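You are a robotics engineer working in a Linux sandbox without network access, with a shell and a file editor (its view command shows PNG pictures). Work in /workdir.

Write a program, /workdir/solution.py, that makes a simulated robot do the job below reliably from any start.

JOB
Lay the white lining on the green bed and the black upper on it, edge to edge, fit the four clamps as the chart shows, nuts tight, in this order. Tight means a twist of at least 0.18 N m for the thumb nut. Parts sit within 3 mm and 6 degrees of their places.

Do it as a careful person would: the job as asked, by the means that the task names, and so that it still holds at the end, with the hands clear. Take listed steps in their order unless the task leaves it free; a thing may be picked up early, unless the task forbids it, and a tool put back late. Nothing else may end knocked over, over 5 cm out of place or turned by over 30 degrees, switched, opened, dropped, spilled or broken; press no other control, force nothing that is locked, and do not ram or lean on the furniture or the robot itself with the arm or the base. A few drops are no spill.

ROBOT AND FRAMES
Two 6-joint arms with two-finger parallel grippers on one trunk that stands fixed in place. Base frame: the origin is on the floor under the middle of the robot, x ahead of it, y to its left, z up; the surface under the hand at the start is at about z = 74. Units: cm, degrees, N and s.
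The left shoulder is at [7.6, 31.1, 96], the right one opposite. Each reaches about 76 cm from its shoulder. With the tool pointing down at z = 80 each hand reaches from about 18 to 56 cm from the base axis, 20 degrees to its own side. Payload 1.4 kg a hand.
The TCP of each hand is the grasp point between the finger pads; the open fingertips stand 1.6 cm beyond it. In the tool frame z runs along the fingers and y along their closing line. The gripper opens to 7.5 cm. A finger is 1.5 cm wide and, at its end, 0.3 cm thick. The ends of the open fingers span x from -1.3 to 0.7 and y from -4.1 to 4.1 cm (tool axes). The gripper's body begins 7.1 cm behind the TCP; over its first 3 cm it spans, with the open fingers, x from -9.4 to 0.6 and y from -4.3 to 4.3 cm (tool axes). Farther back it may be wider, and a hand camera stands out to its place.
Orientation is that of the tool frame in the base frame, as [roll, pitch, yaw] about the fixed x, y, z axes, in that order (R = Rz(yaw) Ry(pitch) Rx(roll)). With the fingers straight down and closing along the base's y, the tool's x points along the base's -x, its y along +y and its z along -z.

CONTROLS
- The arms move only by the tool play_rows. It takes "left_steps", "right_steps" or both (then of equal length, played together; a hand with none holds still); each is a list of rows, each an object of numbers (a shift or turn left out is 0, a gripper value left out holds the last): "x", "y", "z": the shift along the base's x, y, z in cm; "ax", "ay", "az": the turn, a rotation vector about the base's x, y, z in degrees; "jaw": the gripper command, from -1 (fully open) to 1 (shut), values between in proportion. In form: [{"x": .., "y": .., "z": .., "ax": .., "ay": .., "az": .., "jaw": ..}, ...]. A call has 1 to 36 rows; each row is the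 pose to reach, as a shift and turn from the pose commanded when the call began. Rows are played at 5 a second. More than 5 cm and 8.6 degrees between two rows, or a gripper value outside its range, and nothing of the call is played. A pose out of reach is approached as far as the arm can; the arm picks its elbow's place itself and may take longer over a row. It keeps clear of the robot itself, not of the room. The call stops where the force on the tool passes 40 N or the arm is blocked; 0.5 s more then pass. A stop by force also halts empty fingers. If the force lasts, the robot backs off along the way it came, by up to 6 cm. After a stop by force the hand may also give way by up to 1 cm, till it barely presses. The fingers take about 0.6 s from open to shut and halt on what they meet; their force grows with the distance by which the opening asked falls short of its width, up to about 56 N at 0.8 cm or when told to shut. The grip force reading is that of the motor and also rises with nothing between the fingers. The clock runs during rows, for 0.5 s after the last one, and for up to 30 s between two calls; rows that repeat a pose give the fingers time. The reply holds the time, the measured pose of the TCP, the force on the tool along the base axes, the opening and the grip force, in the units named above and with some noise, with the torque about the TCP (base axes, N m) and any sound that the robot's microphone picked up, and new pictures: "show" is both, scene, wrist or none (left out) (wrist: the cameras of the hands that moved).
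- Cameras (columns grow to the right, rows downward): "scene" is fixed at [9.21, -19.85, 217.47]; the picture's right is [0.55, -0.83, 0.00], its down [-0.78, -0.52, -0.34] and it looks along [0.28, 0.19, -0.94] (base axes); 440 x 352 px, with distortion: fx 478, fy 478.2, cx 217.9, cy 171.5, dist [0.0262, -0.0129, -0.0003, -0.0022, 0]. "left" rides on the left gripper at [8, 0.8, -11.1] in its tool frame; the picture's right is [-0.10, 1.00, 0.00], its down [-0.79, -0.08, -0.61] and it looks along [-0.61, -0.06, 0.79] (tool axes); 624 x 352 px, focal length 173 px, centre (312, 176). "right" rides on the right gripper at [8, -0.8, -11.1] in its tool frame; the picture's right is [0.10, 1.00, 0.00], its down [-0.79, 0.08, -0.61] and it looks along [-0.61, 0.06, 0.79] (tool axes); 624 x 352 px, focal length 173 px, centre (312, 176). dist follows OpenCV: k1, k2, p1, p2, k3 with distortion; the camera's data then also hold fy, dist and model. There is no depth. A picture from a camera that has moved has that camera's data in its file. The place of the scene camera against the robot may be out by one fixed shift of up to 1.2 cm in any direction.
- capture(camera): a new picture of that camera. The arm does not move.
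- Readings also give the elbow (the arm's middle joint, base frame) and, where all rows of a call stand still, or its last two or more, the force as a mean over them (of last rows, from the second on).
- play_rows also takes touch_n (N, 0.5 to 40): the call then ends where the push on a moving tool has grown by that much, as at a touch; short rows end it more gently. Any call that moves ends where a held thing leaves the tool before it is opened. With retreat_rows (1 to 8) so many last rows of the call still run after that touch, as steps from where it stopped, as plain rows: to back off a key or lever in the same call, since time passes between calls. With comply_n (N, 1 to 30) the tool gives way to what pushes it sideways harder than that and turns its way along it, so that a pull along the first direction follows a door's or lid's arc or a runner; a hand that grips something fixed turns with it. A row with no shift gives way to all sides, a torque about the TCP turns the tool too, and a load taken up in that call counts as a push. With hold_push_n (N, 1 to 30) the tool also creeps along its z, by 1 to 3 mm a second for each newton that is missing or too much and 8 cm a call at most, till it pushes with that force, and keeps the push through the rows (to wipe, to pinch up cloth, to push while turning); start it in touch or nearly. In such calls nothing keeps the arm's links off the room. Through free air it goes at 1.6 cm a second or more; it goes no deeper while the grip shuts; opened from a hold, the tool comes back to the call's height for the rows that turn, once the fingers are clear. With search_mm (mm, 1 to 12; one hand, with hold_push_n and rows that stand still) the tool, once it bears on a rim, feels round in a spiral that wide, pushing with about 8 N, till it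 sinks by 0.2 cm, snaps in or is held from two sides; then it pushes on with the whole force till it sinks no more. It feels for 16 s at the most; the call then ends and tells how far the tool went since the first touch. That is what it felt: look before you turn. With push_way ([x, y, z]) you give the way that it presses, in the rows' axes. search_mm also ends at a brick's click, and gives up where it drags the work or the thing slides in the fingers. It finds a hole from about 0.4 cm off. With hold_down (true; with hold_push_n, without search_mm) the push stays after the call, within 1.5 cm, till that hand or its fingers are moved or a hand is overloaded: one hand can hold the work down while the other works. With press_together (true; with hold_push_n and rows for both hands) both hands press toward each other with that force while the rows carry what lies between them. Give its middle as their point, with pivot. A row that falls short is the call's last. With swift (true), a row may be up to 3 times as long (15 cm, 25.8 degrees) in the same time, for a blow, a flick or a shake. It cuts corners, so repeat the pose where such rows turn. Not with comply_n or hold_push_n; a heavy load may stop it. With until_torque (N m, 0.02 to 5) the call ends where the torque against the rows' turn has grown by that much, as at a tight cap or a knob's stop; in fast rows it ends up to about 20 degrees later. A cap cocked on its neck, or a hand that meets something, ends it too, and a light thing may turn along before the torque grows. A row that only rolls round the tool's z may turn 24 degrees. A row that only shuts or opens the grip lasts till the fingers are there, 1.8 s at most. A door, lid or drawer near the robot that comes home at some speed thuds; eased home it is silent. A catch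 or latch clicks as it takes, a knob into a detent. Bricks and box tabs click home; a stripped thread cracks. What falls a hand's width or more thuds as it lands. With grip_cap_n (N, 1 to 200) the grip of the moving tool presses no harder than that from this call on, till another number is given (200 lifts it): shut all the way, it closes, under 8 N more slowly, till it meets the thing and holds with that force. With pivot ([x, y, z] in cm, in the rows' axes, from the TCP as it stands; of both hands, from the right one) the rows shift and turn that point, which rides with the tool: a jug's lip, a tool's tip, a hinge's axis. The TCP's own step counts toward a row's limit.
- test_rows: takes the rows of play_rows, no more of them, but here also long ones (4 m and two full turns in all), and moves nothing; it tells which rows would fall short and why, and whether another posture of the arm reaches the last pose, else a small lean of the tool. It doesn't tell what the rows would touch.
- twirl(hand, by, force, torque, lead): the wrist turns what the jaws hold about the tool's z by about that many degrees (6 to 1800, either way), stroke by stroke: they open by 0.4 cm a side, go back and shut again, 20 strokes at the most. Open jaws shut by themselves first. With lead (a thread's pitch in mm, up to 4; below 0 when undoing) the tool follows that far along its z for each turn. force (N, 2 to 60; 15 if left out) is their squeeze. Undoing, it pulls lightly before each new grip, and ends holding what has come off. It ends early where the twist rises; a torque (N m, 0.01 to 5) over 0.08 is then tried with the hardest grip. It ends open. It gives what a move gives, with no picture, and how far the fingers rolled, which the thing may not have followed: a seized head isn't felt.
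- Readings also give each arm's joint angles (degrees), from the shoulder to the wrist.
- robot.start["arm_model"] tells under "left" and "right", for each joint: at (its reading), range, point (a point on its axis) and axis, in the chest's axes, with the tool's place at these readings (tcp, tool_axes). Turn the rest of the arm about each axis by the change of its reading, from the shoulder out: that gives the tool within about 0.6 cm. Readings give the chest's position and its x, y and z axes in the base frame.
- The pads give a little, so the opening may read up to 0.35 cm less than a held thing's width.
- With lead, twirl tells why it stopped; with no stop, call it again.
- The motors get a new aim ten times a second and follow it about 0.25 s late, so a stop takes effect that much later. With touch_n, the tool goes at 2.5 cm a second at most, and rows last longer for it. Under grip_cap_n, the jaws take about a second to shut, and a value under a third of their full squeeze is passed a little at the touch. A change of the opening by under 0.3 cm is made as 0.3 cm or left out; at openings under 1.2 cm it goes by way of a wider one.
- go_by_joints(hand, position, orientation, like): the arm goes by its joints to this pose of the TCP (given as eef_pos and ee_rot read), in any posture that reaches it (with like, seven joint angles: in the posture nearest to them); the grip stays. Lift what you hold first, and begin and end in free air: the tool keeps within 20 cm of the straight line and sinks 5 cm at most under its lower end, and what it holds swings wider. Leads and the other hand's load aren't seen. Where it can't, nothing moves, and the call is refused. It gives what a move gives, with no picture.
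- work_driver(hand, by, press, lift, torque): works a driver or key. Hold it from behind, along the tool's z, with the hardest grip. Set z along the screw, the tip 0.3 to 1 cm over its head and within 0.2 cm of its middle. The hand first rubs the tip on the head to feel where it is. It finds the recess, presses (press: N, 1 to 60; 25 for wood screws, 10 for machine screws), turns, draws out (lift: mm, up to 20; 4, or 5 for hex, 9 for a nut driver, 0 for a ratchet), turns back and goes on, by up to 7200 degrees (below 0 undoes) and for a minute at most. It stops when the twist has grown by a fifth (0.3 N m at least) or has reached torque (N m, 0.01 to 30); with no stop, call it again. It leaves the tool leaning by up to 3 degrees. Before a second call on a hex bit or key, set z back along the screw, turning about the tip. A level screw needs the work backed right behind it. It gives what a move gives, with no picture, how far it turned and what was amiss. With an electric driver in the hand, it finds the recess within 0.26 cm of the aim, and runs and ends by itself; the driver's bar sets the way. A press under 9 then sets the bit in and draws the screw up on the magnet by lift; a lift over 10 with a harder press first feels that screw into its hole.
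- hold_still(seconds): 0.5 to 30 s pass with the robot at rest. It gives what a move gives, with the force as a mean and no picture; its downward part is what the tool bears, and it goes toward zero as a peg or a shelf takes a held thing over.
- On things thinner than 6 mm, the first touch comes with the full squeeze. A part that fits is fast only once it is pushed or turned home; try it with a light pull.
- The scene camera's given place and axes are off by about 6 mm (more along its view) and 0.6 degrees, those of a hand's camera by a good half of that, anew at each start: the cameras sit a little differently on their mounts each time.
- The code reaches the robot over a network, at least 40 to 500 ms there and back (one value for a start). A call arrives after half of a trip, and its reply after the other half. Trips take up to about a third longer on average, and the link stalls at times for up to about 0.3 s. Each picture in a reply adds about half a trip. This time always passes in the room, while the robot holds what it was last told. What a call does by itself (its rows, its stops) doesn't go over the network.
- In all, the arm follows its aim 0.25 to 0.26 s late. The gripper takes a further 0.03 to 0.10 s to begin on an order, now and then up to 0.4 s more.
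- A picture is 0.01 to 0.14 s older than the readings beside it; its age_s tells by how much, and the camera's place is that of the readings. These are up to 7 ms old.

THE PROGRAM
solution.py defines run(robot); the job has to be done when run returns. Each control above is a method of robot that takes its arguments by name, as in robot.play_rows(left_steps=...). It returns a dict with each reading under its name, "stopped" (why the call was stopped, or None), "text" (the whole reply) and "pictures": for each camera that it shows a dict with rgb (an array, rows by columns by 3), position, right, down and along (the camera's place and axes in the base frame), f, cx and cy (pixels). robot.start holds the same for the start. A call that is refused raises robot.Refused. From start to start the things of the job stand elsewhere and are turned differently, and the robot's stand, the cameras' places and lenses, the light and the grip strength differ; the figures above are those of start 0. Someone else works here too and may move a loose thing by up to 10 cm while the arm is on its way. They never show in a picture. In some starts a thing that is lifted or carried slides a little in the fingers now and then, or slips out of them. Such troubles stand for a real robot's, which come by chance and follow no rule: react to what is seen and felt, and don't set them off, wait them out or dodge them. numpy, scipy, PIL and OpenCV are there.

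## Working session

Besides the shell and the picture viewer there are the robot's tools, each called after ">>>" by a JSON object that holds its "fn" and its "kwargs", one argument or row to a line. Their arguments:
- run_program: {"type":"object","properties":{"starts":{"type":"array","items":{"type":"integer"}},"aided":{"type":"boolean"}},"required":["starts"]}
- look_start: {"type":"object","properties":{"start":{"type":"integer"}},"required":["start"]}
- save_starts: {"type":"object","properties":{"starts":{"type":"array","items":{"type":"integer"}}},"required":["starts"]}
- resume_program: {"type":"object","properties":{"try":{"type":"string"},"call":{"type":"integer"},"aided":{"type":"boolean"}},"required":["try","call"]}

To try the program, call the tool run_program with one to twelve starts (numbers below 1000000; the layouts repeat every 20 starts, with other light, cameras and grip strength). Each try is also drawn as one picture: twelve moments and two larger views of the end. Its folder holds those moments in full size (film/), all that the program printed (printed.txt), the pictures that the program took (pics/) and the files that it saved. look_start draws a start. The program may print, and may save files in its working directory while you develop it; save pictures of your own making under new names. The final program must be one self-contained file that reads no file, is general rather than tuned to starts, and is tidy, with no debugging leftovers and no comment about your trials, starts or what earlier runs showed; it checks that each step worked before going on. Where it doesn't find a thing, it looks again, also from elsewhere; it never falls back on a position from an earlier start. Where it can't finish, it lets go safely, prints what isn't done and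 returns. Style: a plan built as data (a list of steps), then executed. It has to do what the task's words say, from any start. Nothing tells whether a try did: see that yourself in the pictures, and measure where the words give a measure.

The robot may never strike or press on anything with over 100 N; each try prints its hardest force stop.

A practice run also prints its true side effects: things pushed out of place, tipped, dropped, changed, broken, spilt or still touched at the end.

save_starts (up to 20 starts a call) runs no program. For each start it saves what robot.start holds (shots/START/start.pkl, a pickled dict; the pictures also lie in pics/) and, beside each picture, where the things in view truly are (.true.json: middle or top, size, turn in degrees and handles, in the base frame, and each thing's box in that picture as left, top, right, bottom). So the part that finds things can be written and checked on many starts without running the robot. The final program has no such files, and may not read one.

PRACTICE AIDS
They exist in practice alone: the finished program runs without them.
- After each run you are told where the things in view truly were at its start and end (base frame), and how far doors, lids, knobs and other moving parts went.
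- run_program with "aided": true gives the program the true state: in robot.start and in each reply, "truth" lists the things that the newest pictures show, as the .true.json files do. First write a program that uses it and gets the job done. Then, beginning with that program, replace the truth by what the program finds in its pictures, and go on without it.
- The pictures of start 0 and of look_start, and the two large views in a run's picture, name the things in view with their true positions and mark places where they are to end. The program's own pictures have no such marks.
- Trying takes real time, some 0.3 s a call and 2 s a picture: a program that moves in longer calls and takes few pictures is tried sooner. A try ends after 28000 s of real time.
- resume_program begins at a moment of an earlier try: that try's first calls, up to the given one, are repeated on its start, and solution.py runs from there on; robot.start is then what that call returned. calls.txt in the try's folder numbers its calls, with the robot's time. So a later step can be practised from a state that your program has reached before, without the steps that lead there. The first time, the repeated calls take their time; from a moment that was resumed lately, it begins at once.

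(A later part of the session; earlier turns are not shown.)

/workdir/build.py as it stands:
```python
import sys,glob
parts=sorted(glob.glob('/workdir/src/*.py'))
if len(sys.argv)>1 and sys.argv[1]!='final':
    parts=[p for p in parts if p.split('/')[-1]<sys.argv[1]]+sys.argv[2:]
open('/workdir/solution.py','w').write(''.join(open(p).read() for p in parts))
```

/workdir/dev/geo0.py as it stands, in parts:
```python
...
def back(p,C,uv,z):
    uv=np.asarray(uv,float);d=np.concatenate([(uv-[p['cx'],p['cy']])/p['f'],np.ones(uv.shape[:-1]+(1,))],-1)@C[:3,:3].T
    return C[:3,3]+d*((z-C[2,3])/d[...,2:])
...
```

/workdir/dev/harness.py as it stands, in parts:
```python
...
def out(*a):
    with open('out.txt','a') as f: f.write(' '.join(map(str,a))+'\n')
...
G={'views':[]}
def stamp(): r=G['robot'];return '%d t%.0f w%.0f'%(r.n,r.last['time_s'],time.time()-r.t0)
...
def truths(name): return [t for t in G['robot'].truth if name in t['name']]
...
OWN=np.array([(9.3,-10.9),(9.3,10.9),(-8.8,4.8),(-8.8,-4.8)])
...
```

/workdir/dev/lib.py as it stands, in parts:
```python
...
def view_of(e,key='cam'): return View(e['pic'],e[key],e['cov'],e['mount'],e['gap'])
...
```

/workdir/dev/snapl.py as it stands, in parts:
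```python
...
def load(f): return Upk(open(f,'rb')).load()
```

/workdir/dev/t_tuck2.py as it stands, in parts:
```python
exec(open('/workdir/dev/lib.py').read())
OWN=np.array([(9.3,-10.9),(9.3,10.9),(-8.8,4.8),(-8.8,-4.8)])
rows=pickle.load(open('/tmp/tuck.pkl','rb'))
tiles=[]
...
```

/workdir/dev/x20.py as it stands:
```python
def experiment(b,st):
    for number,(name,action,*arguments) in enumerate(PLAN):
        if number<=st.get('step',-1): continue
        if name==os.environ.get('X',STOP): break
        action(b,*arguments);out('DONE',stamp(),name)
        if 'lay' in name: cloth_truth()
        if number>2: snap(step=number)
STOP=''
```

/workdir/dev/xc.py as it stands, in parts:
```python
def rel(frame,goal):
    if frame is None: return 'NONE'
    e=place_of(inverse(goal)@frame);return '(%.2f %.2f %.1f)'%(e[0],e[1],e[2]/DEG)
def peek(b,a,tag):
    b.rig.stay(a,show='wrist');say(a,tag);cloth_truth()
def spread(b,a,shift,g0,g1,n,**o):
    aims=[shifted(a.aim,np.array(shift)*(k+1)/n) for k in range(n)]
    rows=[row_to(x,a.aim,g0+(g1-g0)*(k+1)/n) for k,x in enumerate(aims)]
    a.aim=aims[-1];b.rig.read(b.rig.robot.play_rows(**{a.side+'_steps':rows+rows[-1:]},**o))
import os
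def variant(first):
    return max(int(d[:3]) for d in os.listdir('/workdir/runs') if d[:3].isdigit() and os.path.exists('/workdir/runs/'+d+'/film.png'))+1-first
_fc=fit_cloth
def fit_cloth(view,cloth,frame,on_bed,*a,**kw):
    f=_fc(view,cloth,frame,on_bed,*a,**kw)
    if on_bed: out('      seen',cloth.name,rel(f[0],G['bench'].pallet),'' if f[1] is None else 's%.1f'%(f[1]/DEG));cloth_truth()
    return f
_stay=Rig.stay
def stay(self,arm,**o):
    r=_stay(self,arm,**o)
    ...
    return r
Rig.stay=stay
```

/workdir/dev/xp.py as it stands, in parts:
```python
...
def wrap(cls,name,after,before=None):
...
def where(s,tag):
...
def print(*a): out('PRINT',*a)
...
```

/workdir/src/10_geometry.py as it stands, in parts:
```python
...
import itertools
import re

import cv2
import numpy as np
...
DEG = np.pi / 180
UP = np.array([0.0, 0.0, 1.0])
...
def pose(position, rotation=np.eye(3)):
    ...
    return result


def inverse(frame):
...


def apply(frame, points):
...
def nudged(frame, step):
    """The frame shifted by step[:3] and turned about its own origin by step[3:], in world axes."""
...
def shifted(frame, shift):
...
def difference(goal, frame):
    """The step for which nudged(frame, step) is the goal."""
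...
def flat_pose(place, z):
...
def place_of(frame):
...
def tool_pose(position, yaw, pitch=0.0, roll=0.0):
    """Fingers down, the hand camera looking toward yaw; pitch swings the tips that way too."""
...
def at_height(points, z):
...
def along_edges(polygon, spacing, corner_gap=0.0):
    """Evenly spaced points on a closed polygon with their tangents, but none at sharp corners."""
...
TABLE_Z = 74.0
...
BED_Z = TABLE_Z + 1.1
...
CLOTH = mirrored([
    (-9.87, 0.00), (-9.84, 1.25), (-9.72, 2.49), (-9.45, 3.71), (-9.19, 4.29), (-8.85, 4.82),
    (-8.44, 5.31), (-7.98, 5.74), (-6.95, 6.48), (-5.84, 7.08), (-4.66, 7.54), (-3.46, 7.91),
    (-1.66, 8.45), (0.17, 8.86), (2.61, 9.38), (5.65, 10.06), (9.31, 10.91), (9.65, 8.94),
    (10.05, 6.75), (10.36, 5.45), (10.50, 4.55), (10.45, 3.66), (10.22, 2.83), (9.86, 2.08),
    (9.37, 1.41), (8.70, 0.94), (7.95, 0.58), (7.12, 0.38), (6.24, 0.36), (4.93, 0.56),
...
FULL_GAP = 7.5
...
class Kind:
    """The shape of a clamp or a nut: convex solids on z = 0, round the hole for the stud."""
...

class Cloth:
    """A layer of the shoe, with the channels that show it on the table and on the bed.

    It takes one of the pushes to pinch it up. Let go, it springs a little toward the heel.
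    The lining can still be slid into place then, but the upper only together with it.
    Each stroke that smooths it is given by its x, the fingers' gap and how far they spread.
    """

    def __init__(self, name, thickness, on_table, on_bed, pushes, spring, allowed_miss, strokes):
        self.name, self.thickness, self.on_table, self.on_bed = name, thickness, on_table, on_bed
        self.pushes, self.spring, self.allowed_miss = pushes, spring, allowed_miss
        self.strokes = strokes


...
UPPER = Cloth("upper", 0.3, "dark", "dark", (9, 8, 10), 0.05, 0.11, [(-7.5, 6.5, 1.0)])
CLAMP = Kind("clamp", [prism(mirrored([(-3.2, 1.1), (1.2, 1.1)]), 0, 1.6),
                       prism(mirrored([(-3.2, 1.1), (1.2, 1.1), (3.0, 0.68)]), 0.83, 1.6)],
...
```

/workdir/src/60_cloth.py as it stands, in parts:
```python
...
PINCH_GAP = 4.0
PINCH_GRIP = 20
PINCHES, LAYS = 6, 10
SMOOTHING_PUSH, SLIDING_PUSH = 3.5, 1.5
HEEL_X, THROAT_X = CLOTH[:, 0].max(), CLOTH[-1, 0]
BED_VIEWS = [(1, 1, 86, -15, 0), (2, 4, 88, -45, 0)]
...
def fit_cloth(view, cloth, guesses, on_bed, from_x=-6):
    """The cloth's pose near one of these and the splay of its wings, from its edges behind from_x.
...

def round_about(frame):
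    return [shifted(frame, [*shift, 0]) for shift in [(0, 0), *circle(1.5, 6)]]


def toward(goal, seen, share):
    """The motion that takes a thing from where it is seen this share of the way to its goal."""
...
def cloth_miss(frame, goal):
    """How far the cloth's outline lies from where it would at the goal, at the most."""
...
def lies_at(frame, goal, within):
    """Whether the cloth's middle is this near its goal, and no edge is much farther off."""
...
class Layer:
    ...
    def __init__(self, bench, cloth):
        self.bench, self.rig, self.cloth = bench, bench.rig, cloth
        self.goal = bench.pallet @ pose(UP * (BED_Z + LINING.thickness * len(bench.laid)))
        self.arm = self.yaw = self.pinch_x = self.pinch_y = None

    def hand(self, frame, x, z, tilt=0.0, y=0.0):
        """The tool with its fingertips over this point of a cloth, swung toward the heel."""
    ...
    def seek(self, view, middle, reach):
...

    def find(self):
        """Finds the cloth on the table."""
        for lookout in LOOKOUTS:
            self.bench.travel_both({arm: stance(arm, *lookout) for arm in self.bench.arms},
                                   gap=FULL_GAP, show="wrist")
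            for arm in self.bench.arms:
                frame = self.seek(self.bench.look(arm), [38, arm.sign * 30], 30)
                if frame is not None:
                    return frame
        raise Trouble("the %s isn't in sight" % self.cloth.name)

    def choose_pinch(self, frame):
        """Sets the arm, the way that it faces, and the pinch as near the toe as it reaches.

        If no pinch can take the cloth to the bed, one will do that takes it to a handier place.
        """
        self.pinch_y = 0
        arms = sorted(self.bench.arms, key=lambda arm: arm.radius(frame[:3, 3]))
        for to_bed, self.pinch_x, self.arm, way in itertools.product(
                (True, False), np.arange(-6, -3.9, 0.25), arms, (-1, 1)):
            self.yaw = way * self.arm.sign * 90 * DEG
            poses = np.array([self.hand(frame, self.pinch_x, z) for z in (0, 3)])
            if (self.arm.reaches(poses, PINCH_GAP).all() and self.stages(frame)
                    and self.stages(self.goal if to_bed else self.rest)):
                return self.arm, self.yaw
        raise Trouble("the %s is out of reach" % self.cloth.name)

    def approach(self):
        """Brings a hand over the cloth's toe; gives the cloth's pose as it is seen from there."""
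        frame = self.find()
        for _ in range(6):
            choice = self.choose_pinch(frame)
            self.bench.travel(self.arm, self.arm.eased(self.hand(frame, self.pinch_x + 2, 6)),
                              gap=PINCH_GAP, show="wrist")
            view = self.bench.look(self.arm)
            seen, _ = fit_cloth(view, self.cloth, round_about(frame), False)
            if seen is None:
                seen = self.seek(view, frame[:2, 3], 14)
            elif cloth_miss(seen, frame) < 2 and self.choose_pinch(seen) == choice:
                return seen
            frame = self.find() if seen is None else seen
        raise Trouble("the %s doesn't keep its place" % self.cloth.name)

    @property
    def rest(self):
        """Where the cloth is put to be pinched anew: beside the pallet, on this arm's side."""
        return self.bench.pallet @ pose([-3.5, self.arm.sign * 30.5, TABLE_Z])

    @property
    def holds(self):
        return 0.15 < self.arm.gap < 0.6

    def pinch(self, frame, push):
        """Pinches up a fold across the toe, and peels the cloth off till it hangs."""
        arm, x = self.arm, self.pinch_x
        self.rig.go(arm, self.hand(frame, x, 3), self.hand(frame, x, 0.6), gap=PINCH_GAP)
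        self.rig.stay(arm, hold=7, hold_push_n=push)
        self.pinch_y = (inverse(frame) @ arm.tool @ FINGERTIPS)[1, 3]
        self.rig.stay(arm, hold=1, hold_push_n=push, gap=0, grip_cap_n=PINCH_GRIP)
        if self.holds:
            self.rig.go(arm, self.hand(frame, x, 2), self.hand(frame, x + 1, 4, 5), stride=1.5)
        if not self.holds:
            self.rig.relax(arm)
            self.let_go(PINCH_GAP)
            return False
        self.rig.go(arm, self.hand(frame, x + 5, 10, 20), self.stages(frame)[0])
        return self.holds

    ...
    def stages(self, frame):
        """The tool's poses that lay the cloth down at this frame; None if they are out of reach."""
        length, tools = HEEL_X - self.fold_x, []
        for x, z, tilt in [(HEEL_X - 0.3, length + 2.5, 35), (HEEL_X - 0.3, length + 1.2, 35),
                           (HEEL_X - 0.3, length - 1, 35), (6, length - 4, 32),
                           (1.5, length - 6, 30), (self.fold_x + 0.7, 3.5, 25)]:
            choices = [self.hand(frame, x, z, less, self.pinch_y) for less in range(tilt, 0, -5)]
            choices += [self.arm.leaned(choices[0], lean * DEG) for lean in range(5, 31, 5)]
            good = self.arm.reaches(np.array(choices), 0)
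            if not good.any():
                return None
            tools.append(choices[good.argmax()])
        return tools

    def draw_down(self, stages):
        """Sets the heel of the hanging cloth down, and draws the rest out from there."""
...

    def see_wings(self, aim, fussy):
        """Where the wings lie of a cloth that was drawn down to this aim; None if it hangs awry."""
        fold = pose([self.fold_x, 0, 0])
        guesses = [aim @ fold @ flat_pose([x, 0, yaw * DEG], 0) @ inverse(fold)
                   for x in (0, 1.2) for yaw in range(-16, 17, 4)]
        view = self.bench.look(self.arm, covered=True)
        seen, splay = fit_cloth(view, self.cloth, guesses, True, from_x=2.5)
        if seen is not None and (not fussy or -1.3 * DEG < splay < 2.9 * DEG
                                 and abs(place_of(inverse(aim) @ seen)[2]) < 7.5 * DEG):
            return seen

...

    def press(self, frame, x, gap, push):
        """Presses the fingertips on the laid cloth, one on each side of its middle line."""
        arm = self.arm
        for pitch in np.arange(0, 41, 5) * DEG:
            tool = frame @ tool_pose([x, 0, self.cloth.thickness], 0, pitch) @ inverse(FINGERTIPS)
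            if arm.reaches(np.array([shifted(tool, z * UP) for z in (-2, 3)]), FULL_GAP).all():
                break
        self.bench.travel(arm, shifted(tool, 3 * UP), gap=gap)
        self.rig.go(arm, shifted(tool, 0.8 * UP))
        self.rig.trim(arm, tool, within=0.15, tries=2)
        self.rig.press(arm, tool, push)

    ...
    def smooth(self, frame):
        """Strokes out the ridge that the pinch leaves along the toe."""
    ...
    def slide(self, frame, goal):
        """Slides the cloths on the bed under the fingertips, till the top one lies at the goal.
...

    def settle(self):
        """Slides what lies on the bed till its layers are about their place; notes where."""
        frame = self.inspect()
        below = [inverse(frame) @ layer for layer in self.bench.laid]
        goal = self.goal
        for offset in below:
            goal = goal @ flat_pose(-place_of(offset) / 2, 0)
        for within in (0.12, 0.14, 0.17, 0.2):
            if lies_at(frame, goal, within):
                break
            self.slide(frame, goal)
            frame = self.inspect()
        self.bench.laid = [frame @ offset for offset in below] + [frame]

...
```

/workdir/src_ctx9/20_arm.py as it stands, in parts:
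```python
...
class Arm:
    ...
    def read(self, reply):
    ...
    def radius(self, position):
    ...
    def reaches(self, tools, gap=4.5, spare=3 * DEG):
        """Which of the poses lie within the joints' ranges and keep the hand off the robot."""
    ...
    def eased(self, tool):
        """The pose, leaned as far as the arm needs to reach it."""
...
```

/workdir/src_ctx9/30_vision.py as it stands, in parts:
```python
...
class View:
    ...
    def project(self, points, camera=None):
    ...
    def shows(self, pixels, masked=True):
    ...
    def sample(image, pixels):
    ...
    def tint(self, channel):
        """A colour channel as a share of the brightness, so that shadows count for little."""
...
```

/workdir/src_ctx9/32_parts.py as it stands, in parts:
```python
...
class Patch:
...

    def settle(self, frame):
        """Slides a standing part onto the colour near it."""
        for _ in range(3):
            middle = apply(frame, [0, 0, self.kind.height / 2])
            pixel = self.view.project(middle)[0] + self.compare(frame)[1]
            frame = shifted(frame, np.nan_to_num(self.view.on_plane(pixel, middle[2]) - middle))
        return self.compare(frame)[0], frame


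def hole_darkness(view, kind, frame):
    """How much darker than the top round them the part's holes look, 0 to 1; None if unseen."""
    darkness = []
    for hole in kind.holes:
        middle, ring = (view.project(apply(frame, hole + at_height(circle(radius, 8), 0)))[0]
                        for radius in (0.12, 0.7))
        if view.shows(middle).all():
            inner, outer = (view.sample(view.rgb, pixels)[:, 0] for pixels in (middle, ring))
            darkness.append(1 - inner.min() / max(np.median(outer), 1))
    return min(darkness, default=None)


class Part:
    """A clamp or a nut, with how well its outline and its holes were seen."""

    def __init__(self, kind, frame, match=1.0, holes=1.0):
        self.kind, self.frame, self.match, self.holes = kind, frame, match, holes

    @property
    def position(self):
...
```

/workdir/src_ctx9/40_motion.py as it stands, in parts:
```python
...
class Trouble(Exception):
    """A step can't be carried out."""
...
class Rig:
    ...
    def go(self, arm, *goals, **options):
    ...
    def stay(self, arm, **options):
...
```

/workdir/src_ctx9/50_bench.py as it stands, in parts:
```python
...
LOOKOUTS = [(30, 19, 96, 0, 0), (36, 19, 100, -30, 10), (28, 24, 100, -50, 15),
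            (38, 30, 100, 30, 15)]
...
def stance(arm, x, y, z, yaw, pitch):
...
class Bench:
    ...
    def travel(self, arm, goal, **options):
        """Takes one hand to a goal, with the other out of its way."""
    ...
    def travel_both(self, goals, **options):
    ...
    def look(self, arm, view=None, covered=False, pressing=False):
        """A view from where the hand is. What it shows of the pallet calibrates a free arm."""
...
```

```bash
cd /workdir && cp -r src src_ctx10 && python3 - <<'EOF'
import re
p='src/10_geometry.py';s=open(p).read()
a=s.index('class Cloth:');b=s.index('CLAMP = Kind(')
s=s[:a]+'''class Cloth(typing.NamedTuple):
    """A layer of the shoe, and how it is handled."""
    name: str
    thickness: float
    on_table: str  # the colour channel that shows it there
    on_bed: str
    pushes: tuple  # N, tried in turn to pinch it up
    allowed_twist: float  # hanging more askew than this, it wouldn't come down flat
    allowed_miss: float  # the lining can be slid into place later, the upper only with it
    release: tuple  # x from the fold, height and gap at which the fingers let go
    spring: float  # how far it then springs toward the heel
    strokes: tuple  # for each stroke that smooths it: x, the fingers' gap and their spread


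LINING = Cloth("lining", 0.2, "warm", "pale", pushes=(6, 5, 7), allowed_twist=12 * DEG,
               allowed_miss=0.5, release=(2.4, 6.3, 5.0), spring=0.35,
               strokes=((-4.5, 6.2, 1.3), (-6.5, 6.5, 1.0), (-8.3, 5.5, 1.0)))
UPPER = Cloth("upper", 0.3, "dark", "dark", pushes=(10, 12, 9), allowed_twist=7.5 * DEG,
              allowed_miss=0.11, release=(0.7, 3.5, 1.5), spring=0.05,
              strokes=((-7.5, 6.5, 1.0),))
'''+s[b:]
s=s.replace('import re\n','import re\nimport typing\n')
open(p,'w').write(s)

p='src/60_cloth.py';s=open(p).read()
s=s.replace('PINCHES, LAYS = 6, 10','PINCHES, LAYS = 8, 10')
s=s.replace('''def round_about(frame):''','''def toe_is_spread(view, cloth, frame):
    """Whether the cloth covers the band along its toe, where it bares the bed if tucked under."""
    points, tangents = along_edges(CLOTH, 0.4)
    band = (points + tangents[:, ::-1] * [-1, 1])[points[:, 0] < -2]
    pixels, _ = view.project(apply(frame, at_height(band, cloth.thickness)))
    bare = view.sample(view.tint("green"), pixels[view.shows(pixels), None]) > 0.17
    return bare.sum() <= 0.15 * len(bare)


def round_about(frame):''')
s=s.replace('''        self.arm = self.yaw = self.pinch_x = self.pinch_y = None
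''','''        self.rest = self.way_back = None
        self.arm = self.yaw = self.pinch_x = self.pinch_y = None
''')
a=s.index('    def find(self):');b=s.index('    @property\n    def holds')
s=s[:a]+'''    def find(self):
        """Finds the cloth on the table, and a free place on that side to put it back."""
        for lookout in LOOKOUTS:
            self.bench.travel_both({arm: stance(arm, *lookout) for arm in self.bench.arms},
                                   gap=FULL_GAP, show="wrist")
            for arm in self.bench.arms:
                frame = self.seek(self.bench.look(arm), [38, arm.sign * 30], 30)
                if frame is not None:
                    side = np.sign((inverse(self.bench.pallet) @ frame)[1, 3])
                    self.rest = self.bench.pallet @ pose([-3.5, side * 30.5, TABLE_Z])
                    return frame
        raise Trouble("the %s isn't in sight" % self.cloth.name)

    def choose_pinch(self, frame):
        """Sets the arm, the way that it faces, and the pinch as near the toe as it reaches.

        If no pinch can take the cloth to the bed, one will do that takes it to a handier place.
        """
        self.pinch_y = 0
        arms = sorted(self.bench.arms, key=lambda arm: arm.radius(frame[:3, 3]))
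        for goal, self.pinch_x, self.arm, way in itertools.product(
                (self.goal, self.rest), np.arange(-6, -3.9, 0.25), arms, (-1, 1)):
            self.yaw = way * self.arm.sign * 90 * DEG
            poses = np.array([self.hand(frame, self.pinch_x, z) for z in (0, 3)])
            self.way_back = self.arm.reaches(poses, PINCH_GAP).all() and self.stages(frame)
            if self.way_back and self.stages(goal):
                return self.arm, self.yaw
        raise Trouble("the %s is out of reach" % self.cloth.name)

    def hover(self, frame, **options):
        choice = self.choose_pinch(frame)
        self.bench.travel(self.arm, self.arm.eased(self.hand(frame, self.pinch_x + 2, 6)),
                          gap=PINCH_GAP, **options)
        return choice

    def approach(self):
        """Brings a hand over the cloth's toe; gives the cloth's pose as it is seen from there."""
        frame = self.find()
        for _ in range(6):
            choice = self.hover(frame, show="wrist")
            view = self.bench.look(self.arm)
            seen, _ = fit_cloth(view, self.cloth, round_about(frame), False)
            if seen is None:
                seen = self.seek(view, frame[:2, 3], 14)
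            elif cloth_miss(seen, frame) < 2 and self.choose_pinch(seen) == choice:
                return seen
            frame = self.find() if seen is None else seen
        raise Trouble("the %s doesn't keep its place" % self.cloth.name)

'''+s[b:]
s=s.replace("self.hand(frame, x + 5, 10, 20), self.stages(frame)[0])","self.hand(frame, x + 5, 10, 20), self.way_back[0])")
s=s.replace('''        length, tools = HEEL_X - self.fold_x, []
''','''        length, tools = HEEL_X - self.fold_x, []
        last_x, last_z, _ = self.cloth.release
''').replace("(self.fold_x + 0.7, 3.5, 25)]:","(self.fold_x + last_x, last_z, 25)]:")
a=s.index('    def see_wings');b=s.index('    def press(')
s=s[:a]+'''    def see_wings(self, aim):
        """Where the wings lie of a cloth that was drawn down to this aim, and if they lie fair."""
        fold = pose([self.fold_x, 0, 0])
        guesses = [aim @ fold @ flat_pose([x, 0, yaw * DEG], 0) @ inverse(fold)
                   for x in (0, 1.2) for yaw in range(-20, 21, 4)]
        view = self.bench.look(self.arm, covered=True)
        seen, splay = fit_cloth(view, self.cloth, guesses, True, from_x=2.5)
        return seen, (seen is not None and -1.5 * DEG < splay < 2.9 * DEG
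                      and abs(place_of(inverse(aim) @ seen)[2]) < self.cloth.allowed_twist)

    def put_down(self, fussy):
        """Lays the hanging cloth and takes it up again till it comes down in its place.

        If it won't, it goes back to the table. Tells whether it is on the bed.
        """
        goal = self.goal @ pose([-self.cloth.spring, 0, 0])
        for layer in self.bench.laid:
            goal = nudged(goal, 0.75 * difference(layer, self.goal) * [1, 1, 0, 0, 0, 1])
        aim, offset = goal, np.zeros(3)
        for attempt in range(LAYS):
            stages = self.stages(aim)
            if stages is None:
                break
            self.draw_down(stages)
            seen, fair = self.see_wings(aim)
            will_do = fair if fussy else seen is not None
            allowed = self.cloth.allowed_miss + 0.015 * attempt
            if not self.holds or will_do and (lies_at(seen, goal, allowed)
                                              or attempt == LAYS - 1 and not fussy):
                self.let_go(self.cloth.release[2])
                return seen is not None
            self.rig.go(self.arm, *stages[4:0:-1], stride=2.5)
            if seen is not None:
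                offset = place_of(inverse(seen) @ aim)
            if not will_do:
                break
            aim = toward(goal, seen, 0.9 if attempt < 2 else 0.6) @ aim
        ways = (self.stages(self.rest @ flat_pose(share * offset, 0)) for share in (1, 0.5, 0))
        self.draw_down(next(filter(None, ways), self.way_back))
        self.let_go(self.cloth.release[2])
        return False

    def let_go(self, gap):
        self.rig.stay(self.arm, hold=2, gap=gap)
        self.rig.go(self.arm, shifted(self.arm.tool, 3 * UP), stride=1.0)

    def lay(self):
        """Takes the cloth from the table to the bed."""
        for attempt in range(PINCHES):
            if (self.pinch(self.approach(), self.cloth.pushes[attempt % len(self.cloth.pushes)])
                    and self.put_down(fussy=attempt < PINCHES - 2)):
                return
        raise Trouble("the %s can't be brought onto the bed" % self.cloth.name)

    def lay_anew(self, frame):
        """Takes the cloth up from the bed, so that its toe hangs free, and lays it again."""
        self.hover(frame)
        if self.pinch(frame, self.cloth.pushes[0]) and not self.put_down(fussy=True):
            self.lay()

    def inspect(self):
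        """The pose of the cloth on the bed, seen from above, and whether its toe is spread."""
        self.arm = min(self.bench.arms,
                       key=lambda arm: arm.radius(self.goal[:3, 3]) - 3 * (arm is self.arm))
        for place in BED_VIEWS:
            self.bench.travel(self.arm, self.arm.eased(self.bench.pallet @ stance(self.arm, *place)),
                              gap=FULL_GAP, show="wrist")
            view = self.bench.look(self.arm, covered=True)
            frame, _ = fit_cloth(view, self.cloth, round_about(self.goal), True)
            if frame is not None:
                return frame, toe_is_spread(view, self.cloth, frame)
        raise Trouble("the %s doesn't lie flat on the bed" % self.cloth.name)

'''+s[b:]
s=s.replace("for pitch in np.arange(0, 41, 5) * DEG:\n            tool = frame @ tool_pose([x, 0, self.cloth","for pitch in sorted(np.arange(-20, 41, 5) * DEG, key=abs):\n            tool = frame @ tool_pose([x, 0, self.cloth")
a=s.index('    def settle(self):')
s=s[:a]+'''    def settle(self, frame):
        """Slides what lies on the bed till its layers are about their place; notes where."""
        below = [inverse(frame) @ layer for layer in self.bench.laid]
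        goal = self.goal
        for offset in below:
            goal = goal @ flat_pose(-place_of(offset) / 2, 0)
        for within in (0.12, 0.14, 0.17, 0.2):
            if lies_at(frame, goal, within):
                break
            self.slide(frame, goal)
            frame, _ = self.inspect()
        self.bench.laid = [frame @ offset for offset in below] + [frame]

    def run(self):
        self.lay()
        for tries_left in (2, 1, 0):
            self.smooth(self.inspect()[0])
            frame, spread = self.inspect()
            if spread:
                break
            if not tries_left:
                raise Trouble("the toe of the %s won't lie flat" % self.cloth.name)
            if not self.bench.laid:
                self.lay_anew(frame)
        self.settle(frame)
        if not all(lies_at(layer, self.goal, 0.3) for layer in self.bench.laid):
            print("The %s may be more than 3 mm from its place." % self.cloth.name)
'''
open(p,'w').write(s)
EOF
grep -n "Layer\|slide\|smooth\|put_down\|inspect" dev/xp.py dev/cl.sh; grep -n "cloth is\| is LINING\| is UPPER" src/*.py
```

```text
dev/xp.py:38:wrap(Layer,'slide',lambda s,r,*a:out(stamp(),'SLID cloth'))
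dev/xp.py:39:wrap(Layer,'smooth',lambda s,r,*a:out(stamp(),'SMOOTHED'))
dev/xp.py:40:wrap(Layer,'put_down',lambda s,r,*a:out(stamp(),'LET GO'))
src/60_cloth.py:24:    check = green_beside(1) if on_bed and cloth is LINING else None
```

```bash
cd /workdir && cat > dev/t_tuck3.py <<'EOF'
exec(open('/workdir/dev/lib.py').read())
rows=pickle.load(open('/tmp/tuck.pkl','rb'))
res={'l':[],'u':[]}
for run,v,t in rows:
    if run[:3] not in ('058','060','062','046'): continue
    cloth=LINING if 'lining' in t['name'] else UPPER
    view=view_of(v)
    goal=v['pallet']@pose(UP*(BED_Z+0.2*(cloth is UPPER)))
    fr,sp=fit_cloth(view,cloth,round_about(goal),True)
    points,tangents=along_edges(CLOTH,0.4)
    band=points+tangents[:,::-1]*[-1,1]
    px,_=view.project(apply(fr,at_height(band,cloth.thickness)))
    ok=view.shows(px)
    pale=np.log(12+view.sample(view.channels['pale'],px[:,None])[:,0])
    d=(pale[ok&(band[:,0]<-2)]-np.median(pale[ok&(band[:,0]>0)]))
    g=(view.sample(view.tint('green'),px[ok&(band[:,0]<-2),None])>0.17).sum()
    res[cloth.name[0]].append('%s:%d %.1f %.1f %d/%d g%d'%(run[1:].replace('_start',':'),v['n'],d.min(),d.max(),(abs(d)>0.7).sum(),len(d),g))
for k in res: print(k,' | '.join(r for r in res[k] if k=='u' or int(r.split('g')[-1]) or int(r.split()[3].split('/')[0])))
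EOF
python3 dev/t_tuck3.py | sed 's/\b0\././g'
```

```text
l 46:2:58 -.7 .1 2/34 g20 | 46:3:45 -.8 .2 4/55 g11 | 46:4:38 -.6 .3 0/62 g3 | 58:13:34 -.6 .1 0/62 g3 | 58:4:40 -.6 .1 0/62 g1 | 58:9:38 -.5 .2 0/62 g2 | 60:0:38 -.7 .1 4/62 g25 | 60:0:51 -.6 .2 0/62 g2 | 60:0:93 -.6 .2 0/51 g3 | 60:13:55 -.5 .1 0/62 g2 | 60:19:34 -.7 .1 0/62 g4 | 60:4:39 -.6 .1 0/62 g1 | 62:0:44 -1.1 .2 18/62 g25 | 62:13:38 -.6 .1 0/62 g9 | 62:19:42 -.8 .0 7/62 g13 | 62:19:66 -.7 .1 0/62 g4 | 62:19:98 -.7 .1 0/62 g3 | 62:19:137 -.7 .1 2/62 g4 | 62:19:148 -.7 .1 2/62 g5 | 62:3:33 -.8 .2 8/62 g38 | 62:3:53 -.9 .2 6/57 g29 | 62:3:83 -.8 .2 3/56 g28 | 62:9:38 -.6 .1 0/62 g6
u 46:3:223 -.2 .1 0/62 g0 | 46:3:266 -.2 .1 0/62 g0 | 46:3:282 -.2 .1 0/62 g0 | 46:3:312 -.1 .1 0/62 g0 | 58:13:176 -.1 1.6 8/62 g0 | 58:13:214 -.0 .3 0/62 g0 | 58:13:228 -.1 .2 0/62 g0 | 58:13:237 -.1 .2 0/62 g0 | 58:2:131 -.3 .5 0/62 g0 | 58:2:146 -.3 .3 0/62 g0 | 58:2:163 -.3 .2 0/62 g0 | 58:2:172 -.3 .2 0/62 g0 | 58:3:128 -.2 .4 0/62 g0 | 58:3:159 -.2 .1 0/62 g0 | 58:3:188 -.2 .1 0/62 g0 | 58:3:215 -.2 .1 0/62 g0 | 58:4:132 -.2 1.2 3/62 g0 | 58:4:162 -.3 1.2 5/62 g0 | 58:4:169 -.2 1.2 3/62 g0 | 58:4:177 -.3 1.3 7/62 g0 | 58:9:123 -.1 .2 0/62 g0 | 60:0:128 -.2 .1 0/62 g0 | 60:0:145 -.1 .1 0/62 g0 | 60:0:177 -.2 .2 0/62 g0 | 60:13:177 -.2 .2 0/62 g0 | 60:19:133 -.1 .1 0/62 g0 | 60:4:120 -.3 .1 0/62 g0 | 60:5:101 -.2 .1 0/62 g0 | 62:0:158 -.2 .1 0/62 g0 | 62:0:165 -.2 .2 0/62 g0 | 62:3:125 -.2 .1 0/62 g0 | 62:3:133 -.2 .1 0/62 g0 | 62:9:138 -.1 .2 0/62 g0 | 62:9:145 -.2 .3 0/62 g0
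```

```bash
cd /workdir && python3 - <<'EOF'
p='src/60_cloth.py';s=open(p).read()
a=s.index('def toe_is_spread');b=s.index('def round_about')
s=s[:a]+'''def bare_share(view, cloth, frame):
    """How much of a band inside the toe's edge shows what lies below, as a tuck lets it."""
    points, tangents = along_edges(CLOTH, 0.4)
    band = points + tangents[:, ::-1] * [-1, 1]
    pixels, _ = view.project(apply(frame, at_height(band, cloth.thickness)))
    shown = view.shows(pixels)
    green, pale = (view.sample(image, pixels[shown, None])
                   for image in (view.tint("green"), 12 + view.channels["pale"]))
    bare = ((green > 0.17) | (pale > 2 * np.median(pale)))[band[shown, 0] < -2]
    return bare.sum() / max(len(bare), 1)


'''+s[b:]
s=s.replace('''"""The pose of the cloth on the bed, seen from above, and whether its toe is spread."""''','''"""The pose of the cloth on the bed, seen from above, and how much its toe leaves bare."""''')
s=s.replace("return frame, toe_is_spread(view, self.cloth, frame)","return frame, bare_share(view, self.cloth, frame)")
s=s.replace('''            frame, spread = self.inspect()
            if spread:
''','''            frame, bare = self.inspect()
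            if bare < (0.1 if tries_left else 0.25):
''')
s=s.replace('''            self.bench.travel(self.arm, self.arm.eased(self.bench.pallet @ stance(self.arm, *place)),
                              gap=FULL_GAP, show="wrist")
''','''            tool = self.arm.eased(self.bench.pallet @ stance(self.arm, *place))
            self.bench.travel(self.arm, tool, gap=FULL_GAP, show="wrist")
''')
open(p,'w').write(s)
EOF
sed -n 1,60p dev/xp.py | cut -c1-200; cat dev/cl.sh
```

```text
def gname(g):
    t=g.tool;return 'y%.0fp%.0f%s'%(yaw_of(t)/DEG,np.arcsin(t[:2,2]@[np.cos(yaw_of(t)),np.sin(yaw_of(t))])/DEG,'' if np.allclose(g.tool,g.before) else 's%.0f'%(wrapped(yaw_of(g.before)-yaw_of(t))/DEG)
def pal(p): return apply(inverse(G['bench'].pallet),p)
def part_truth(kind,frame,tag):
    t=true_part(kind,frame[:3,3])
    if t is None: out('      ',tag,'no truth');return
    f=true_frame(t);e=difference(frame,f)
    out('      ',tag,'est-true',e[:3],'yaw %.1f'%(e[5]/DEG) if kind is CLAMP else '','true at',pal(f[:3,3]),'tilt',t.get('tilt'))
def wrap(cls,name,after,before=None):
    f=getattr(cls,name)
    def g(self,*a,**kw):
        if before: before(self,*a,**kw)
        r=f(self,*a,**kw);after(self,r,*a,**kw);return r
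    setattr(cls,name,g)
def _move(self,m):
    out(stamp(),'PLAN',self.kind.name,self.index,'known',[(p.kind.name[0],*pal(p.position)[:2].round(),'S' if p.sure else '?') for p in self.bench.loose].__repr__().replace('np.float64','').replace('(
    if m: out('    MOVE',m.arm.side[0],gname(m.grasp),pal(m.frame[:3,3])[:2],'->','seat' if m.rest is None else pal(m.rest[:3,3])[:2],'cost %.1f'%m.cost)
wrap(Planner,'best_move',_move)
wrap(Fitter,'find_again',lambda s,r,m:out(stamp(),'NOT AS PLANNED') if r is None else part_truth(s.kind,r,'found'))
def _held(s,r,view):
    out(stamp(),'HELD',None if r is None else brief(difference(s.grasp.tool@r,np.eye(4))),'gap',s.arm.gap,'z %.2f'%(s.arm.tool@(inverse(s.grasp.tool) if r is None else r))[2,3])
    if r is not None: part_truth(s.kind,s.arm.tool@r,'held')
    G['views'].append(dict(n=G['robot'].n,held=True,kind=s.kind.name,grasp=s.grasp.tool,side=s.arm.side,pic=dict(rgb=view.rgb.astype(np.uint8),f=view.focal,cx=view.centre[0],cy=view.centre[1]),cov=vie
wrap(Fitter,'see_held',_held)
def where(s,tag):
    e=difference(s.arm.tool@s.held,s.bench.seat(s.index,PLATE_Z))
    out(stamp(),tag,e[:3],'yaw %.1f'%(e[5]/DEG) if s.kind is CLAMP else 'yaw %.0f'%(place_of(s.arm.tool@s.held)[2]/DEG),'F',s.arm.force,'Mz',s.arm.moment[2],'gap',s.arm.gap,s.arm.grip)
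wrap(Fitter,'take',lambda s,r,m:out(stamp(),'TAKE',r,s.arm.gap))
wrap(Fitter,'offer',lambda s,r,*a:out(stamp(),'SLID') if r is None else where(s,'offer goal %s'%difference(r,s.bench.seat(s.index,0))[:2]))
wrap(Fitter,'lower',lambda s,r,*a:where(s,'lower %s'%r))
wrap(Fitter,'tap',lambda s,r,top,spot:out(stamp(),'tap',spot,'landed',r,'z %.2f'%(s.height-STUD_TOP_Z)))
wrap(Fitter,'twist',lambda s,r,ax,a,*b,**k:where(s,'twist %.0f'%(a/DEG)))
wrap(NutFitter,'start',lambda s,r,*a:where(s,'STARTED %s'%r))
wrap(NutFitter,'swing',lambda s,r,*a,**k:where(s,'swing %s'%r) if a[1]<3 or not r else None)
def _done(s,r):
    out(stamp(),'FITTED',s.kind.name,s.index);part_truth(s.kind,s.bench.seat(s.index,PLATE_Z+1.6*(s.kind is NUT)),'seat');cloth_truth()
wrap(Fitter,'run',_done)
wrap(Layer,'slide',lambda s,r,*a:out(stamp(),'SLID cloth'))
wrap(Layer,'smooth',lambda s,r,*a:out(stamp(),'SMOOTHED'))
wrap(Layer,'put_down',lambda s,r,*a:out(stamp(),'LET GO'))
def print(*a): out('PRINT',*a)
wrap(Fitter,'rake',lambda s,r,p:out(stamp(),'RAKE',r,(inverse(s.bench.pallet)@p.frame)[:2,3],'true',[(t['centre'],t['yaw']) for t in truths('clamp') if t['centre'][0]>58]))
wrap(Planner,'raking',lambda s,r,arm,p,*a:out(stamp(),'raking',None if r is None else ('lean %.0f roll %.0f beyond %.1f'%(np.arccos(-r[0][2,2])/DEG,r[2]/DEG,arm.radius(apply(r[0],[.3,0,1.6]))-arm.radi
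#!/bin/bash
# compact cloth log of a run; T=1 shows truth lines
awk -v T=${T:-0} '/look/{t=$1" "$2; next} /seen/{printf "%s %s\n",t,$0; keep=0; next} /DONE/{keep=1;print;next} /SNAP/{next} /TRUE/{sub(/\[7[0-9.]+ .*top/," top");if(T||keep)print; next} /capture/{next} /push [lr]/{if($0~/gap.: 0/){match($0,/gap [0-9.]+ [0-9.]+/);g=substr($0,RSTART,RLENGTH);match($0,/push_n.: [0-9]+/);print $1,"PINCH",$5,g,substr($0,RSTART+9,RLENGTH-9)};next} {print}' $1/out.txt | cut -c1-${W:-170} | sed 's/  */ /g'
```

```bash
cd /workdir && cat > dev/xk.py <<'EOF'
def cstate(name):
    ts=truths(name)
    if not ts: return 'unseen'
    t=ts[0];c=np.array(t['own_corners']);d=c[:,:2]-G['P'][:2]-OWN
    if abs(t['centre'][1]-G['P'][1])>15: return 'off'
    return '%s top%.1f'%(' '.join('%.1f,%.1f'%tuple(v) for v in d),t['top_z']-75.3)
def K(*a): out('K',*a)
wrap(Layer,'pinch',lambda s,r,f,p:K('%s-pinch%s x%.1f p%d g%.2f %s'%(s.cloth.name[0],s.arm.side[0],s.pinch_x,p,s.arm.gap,'' if r else 'FAIL')))
wrap(Layer,'see_wings',lambda s,r,aim:K('none' if r[0] is None else '%s t%.0f%s'%(rel(r[0],s.goal),place_of(inverse(aim)@r[0])[2]/DEG,'' if r[1] else '!')))
wrap(Layer,'put_down',lambda s,r,*a,**k:K('LAID' if r else 'BACK'))
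wrap(Layer,'smooth',lambda s,r,*a,**k:K('SMOOTH'))
wrap(Layer,'slide',lambda s,r,*a,**k:K('SLIDE'))
wrap(Layer,'inspect',lambda s,r,*a,**k:K('I%s b%.2f [%s]'%(rel(r[0],s.goal),r[1],cstate(s.cloth.name))))
wrap(Layer,'run',lambda s,r,*a,**k:K('@%s L[%s] U[%s]\nK \\n'%(stamp(),cstate('lining'),cstate('upper'))))
EOF
cat > dev/ck.sh <<'EOF'
#!/bin/bash
for d in /workdir/runs/$1*; do echo "== ${d##*/}"; grep "^K \|PRINT\|Trouble\|Error" $d/out.txt | sed 's/^K //' | tr '\n' ' ' | sed 's/\\n/\n/g; s/\b0\././g; s/-\.0\b/0/g; s/\([[ ,]\)\.0\b/\10/g; s/  */ /g'; echo; done
EOF
chmod +x dev/ck.sh
cat > dev/x25.py <<'EOF'
STOP='find the clamps and nuts'
EOF
python3 build.py 99 dev/harness.py dev/xc.py dev/xp.py dev/xk.py dev/x20.py dev/x25.py && python3 -c "import solution"
```

```text
(no output)
```

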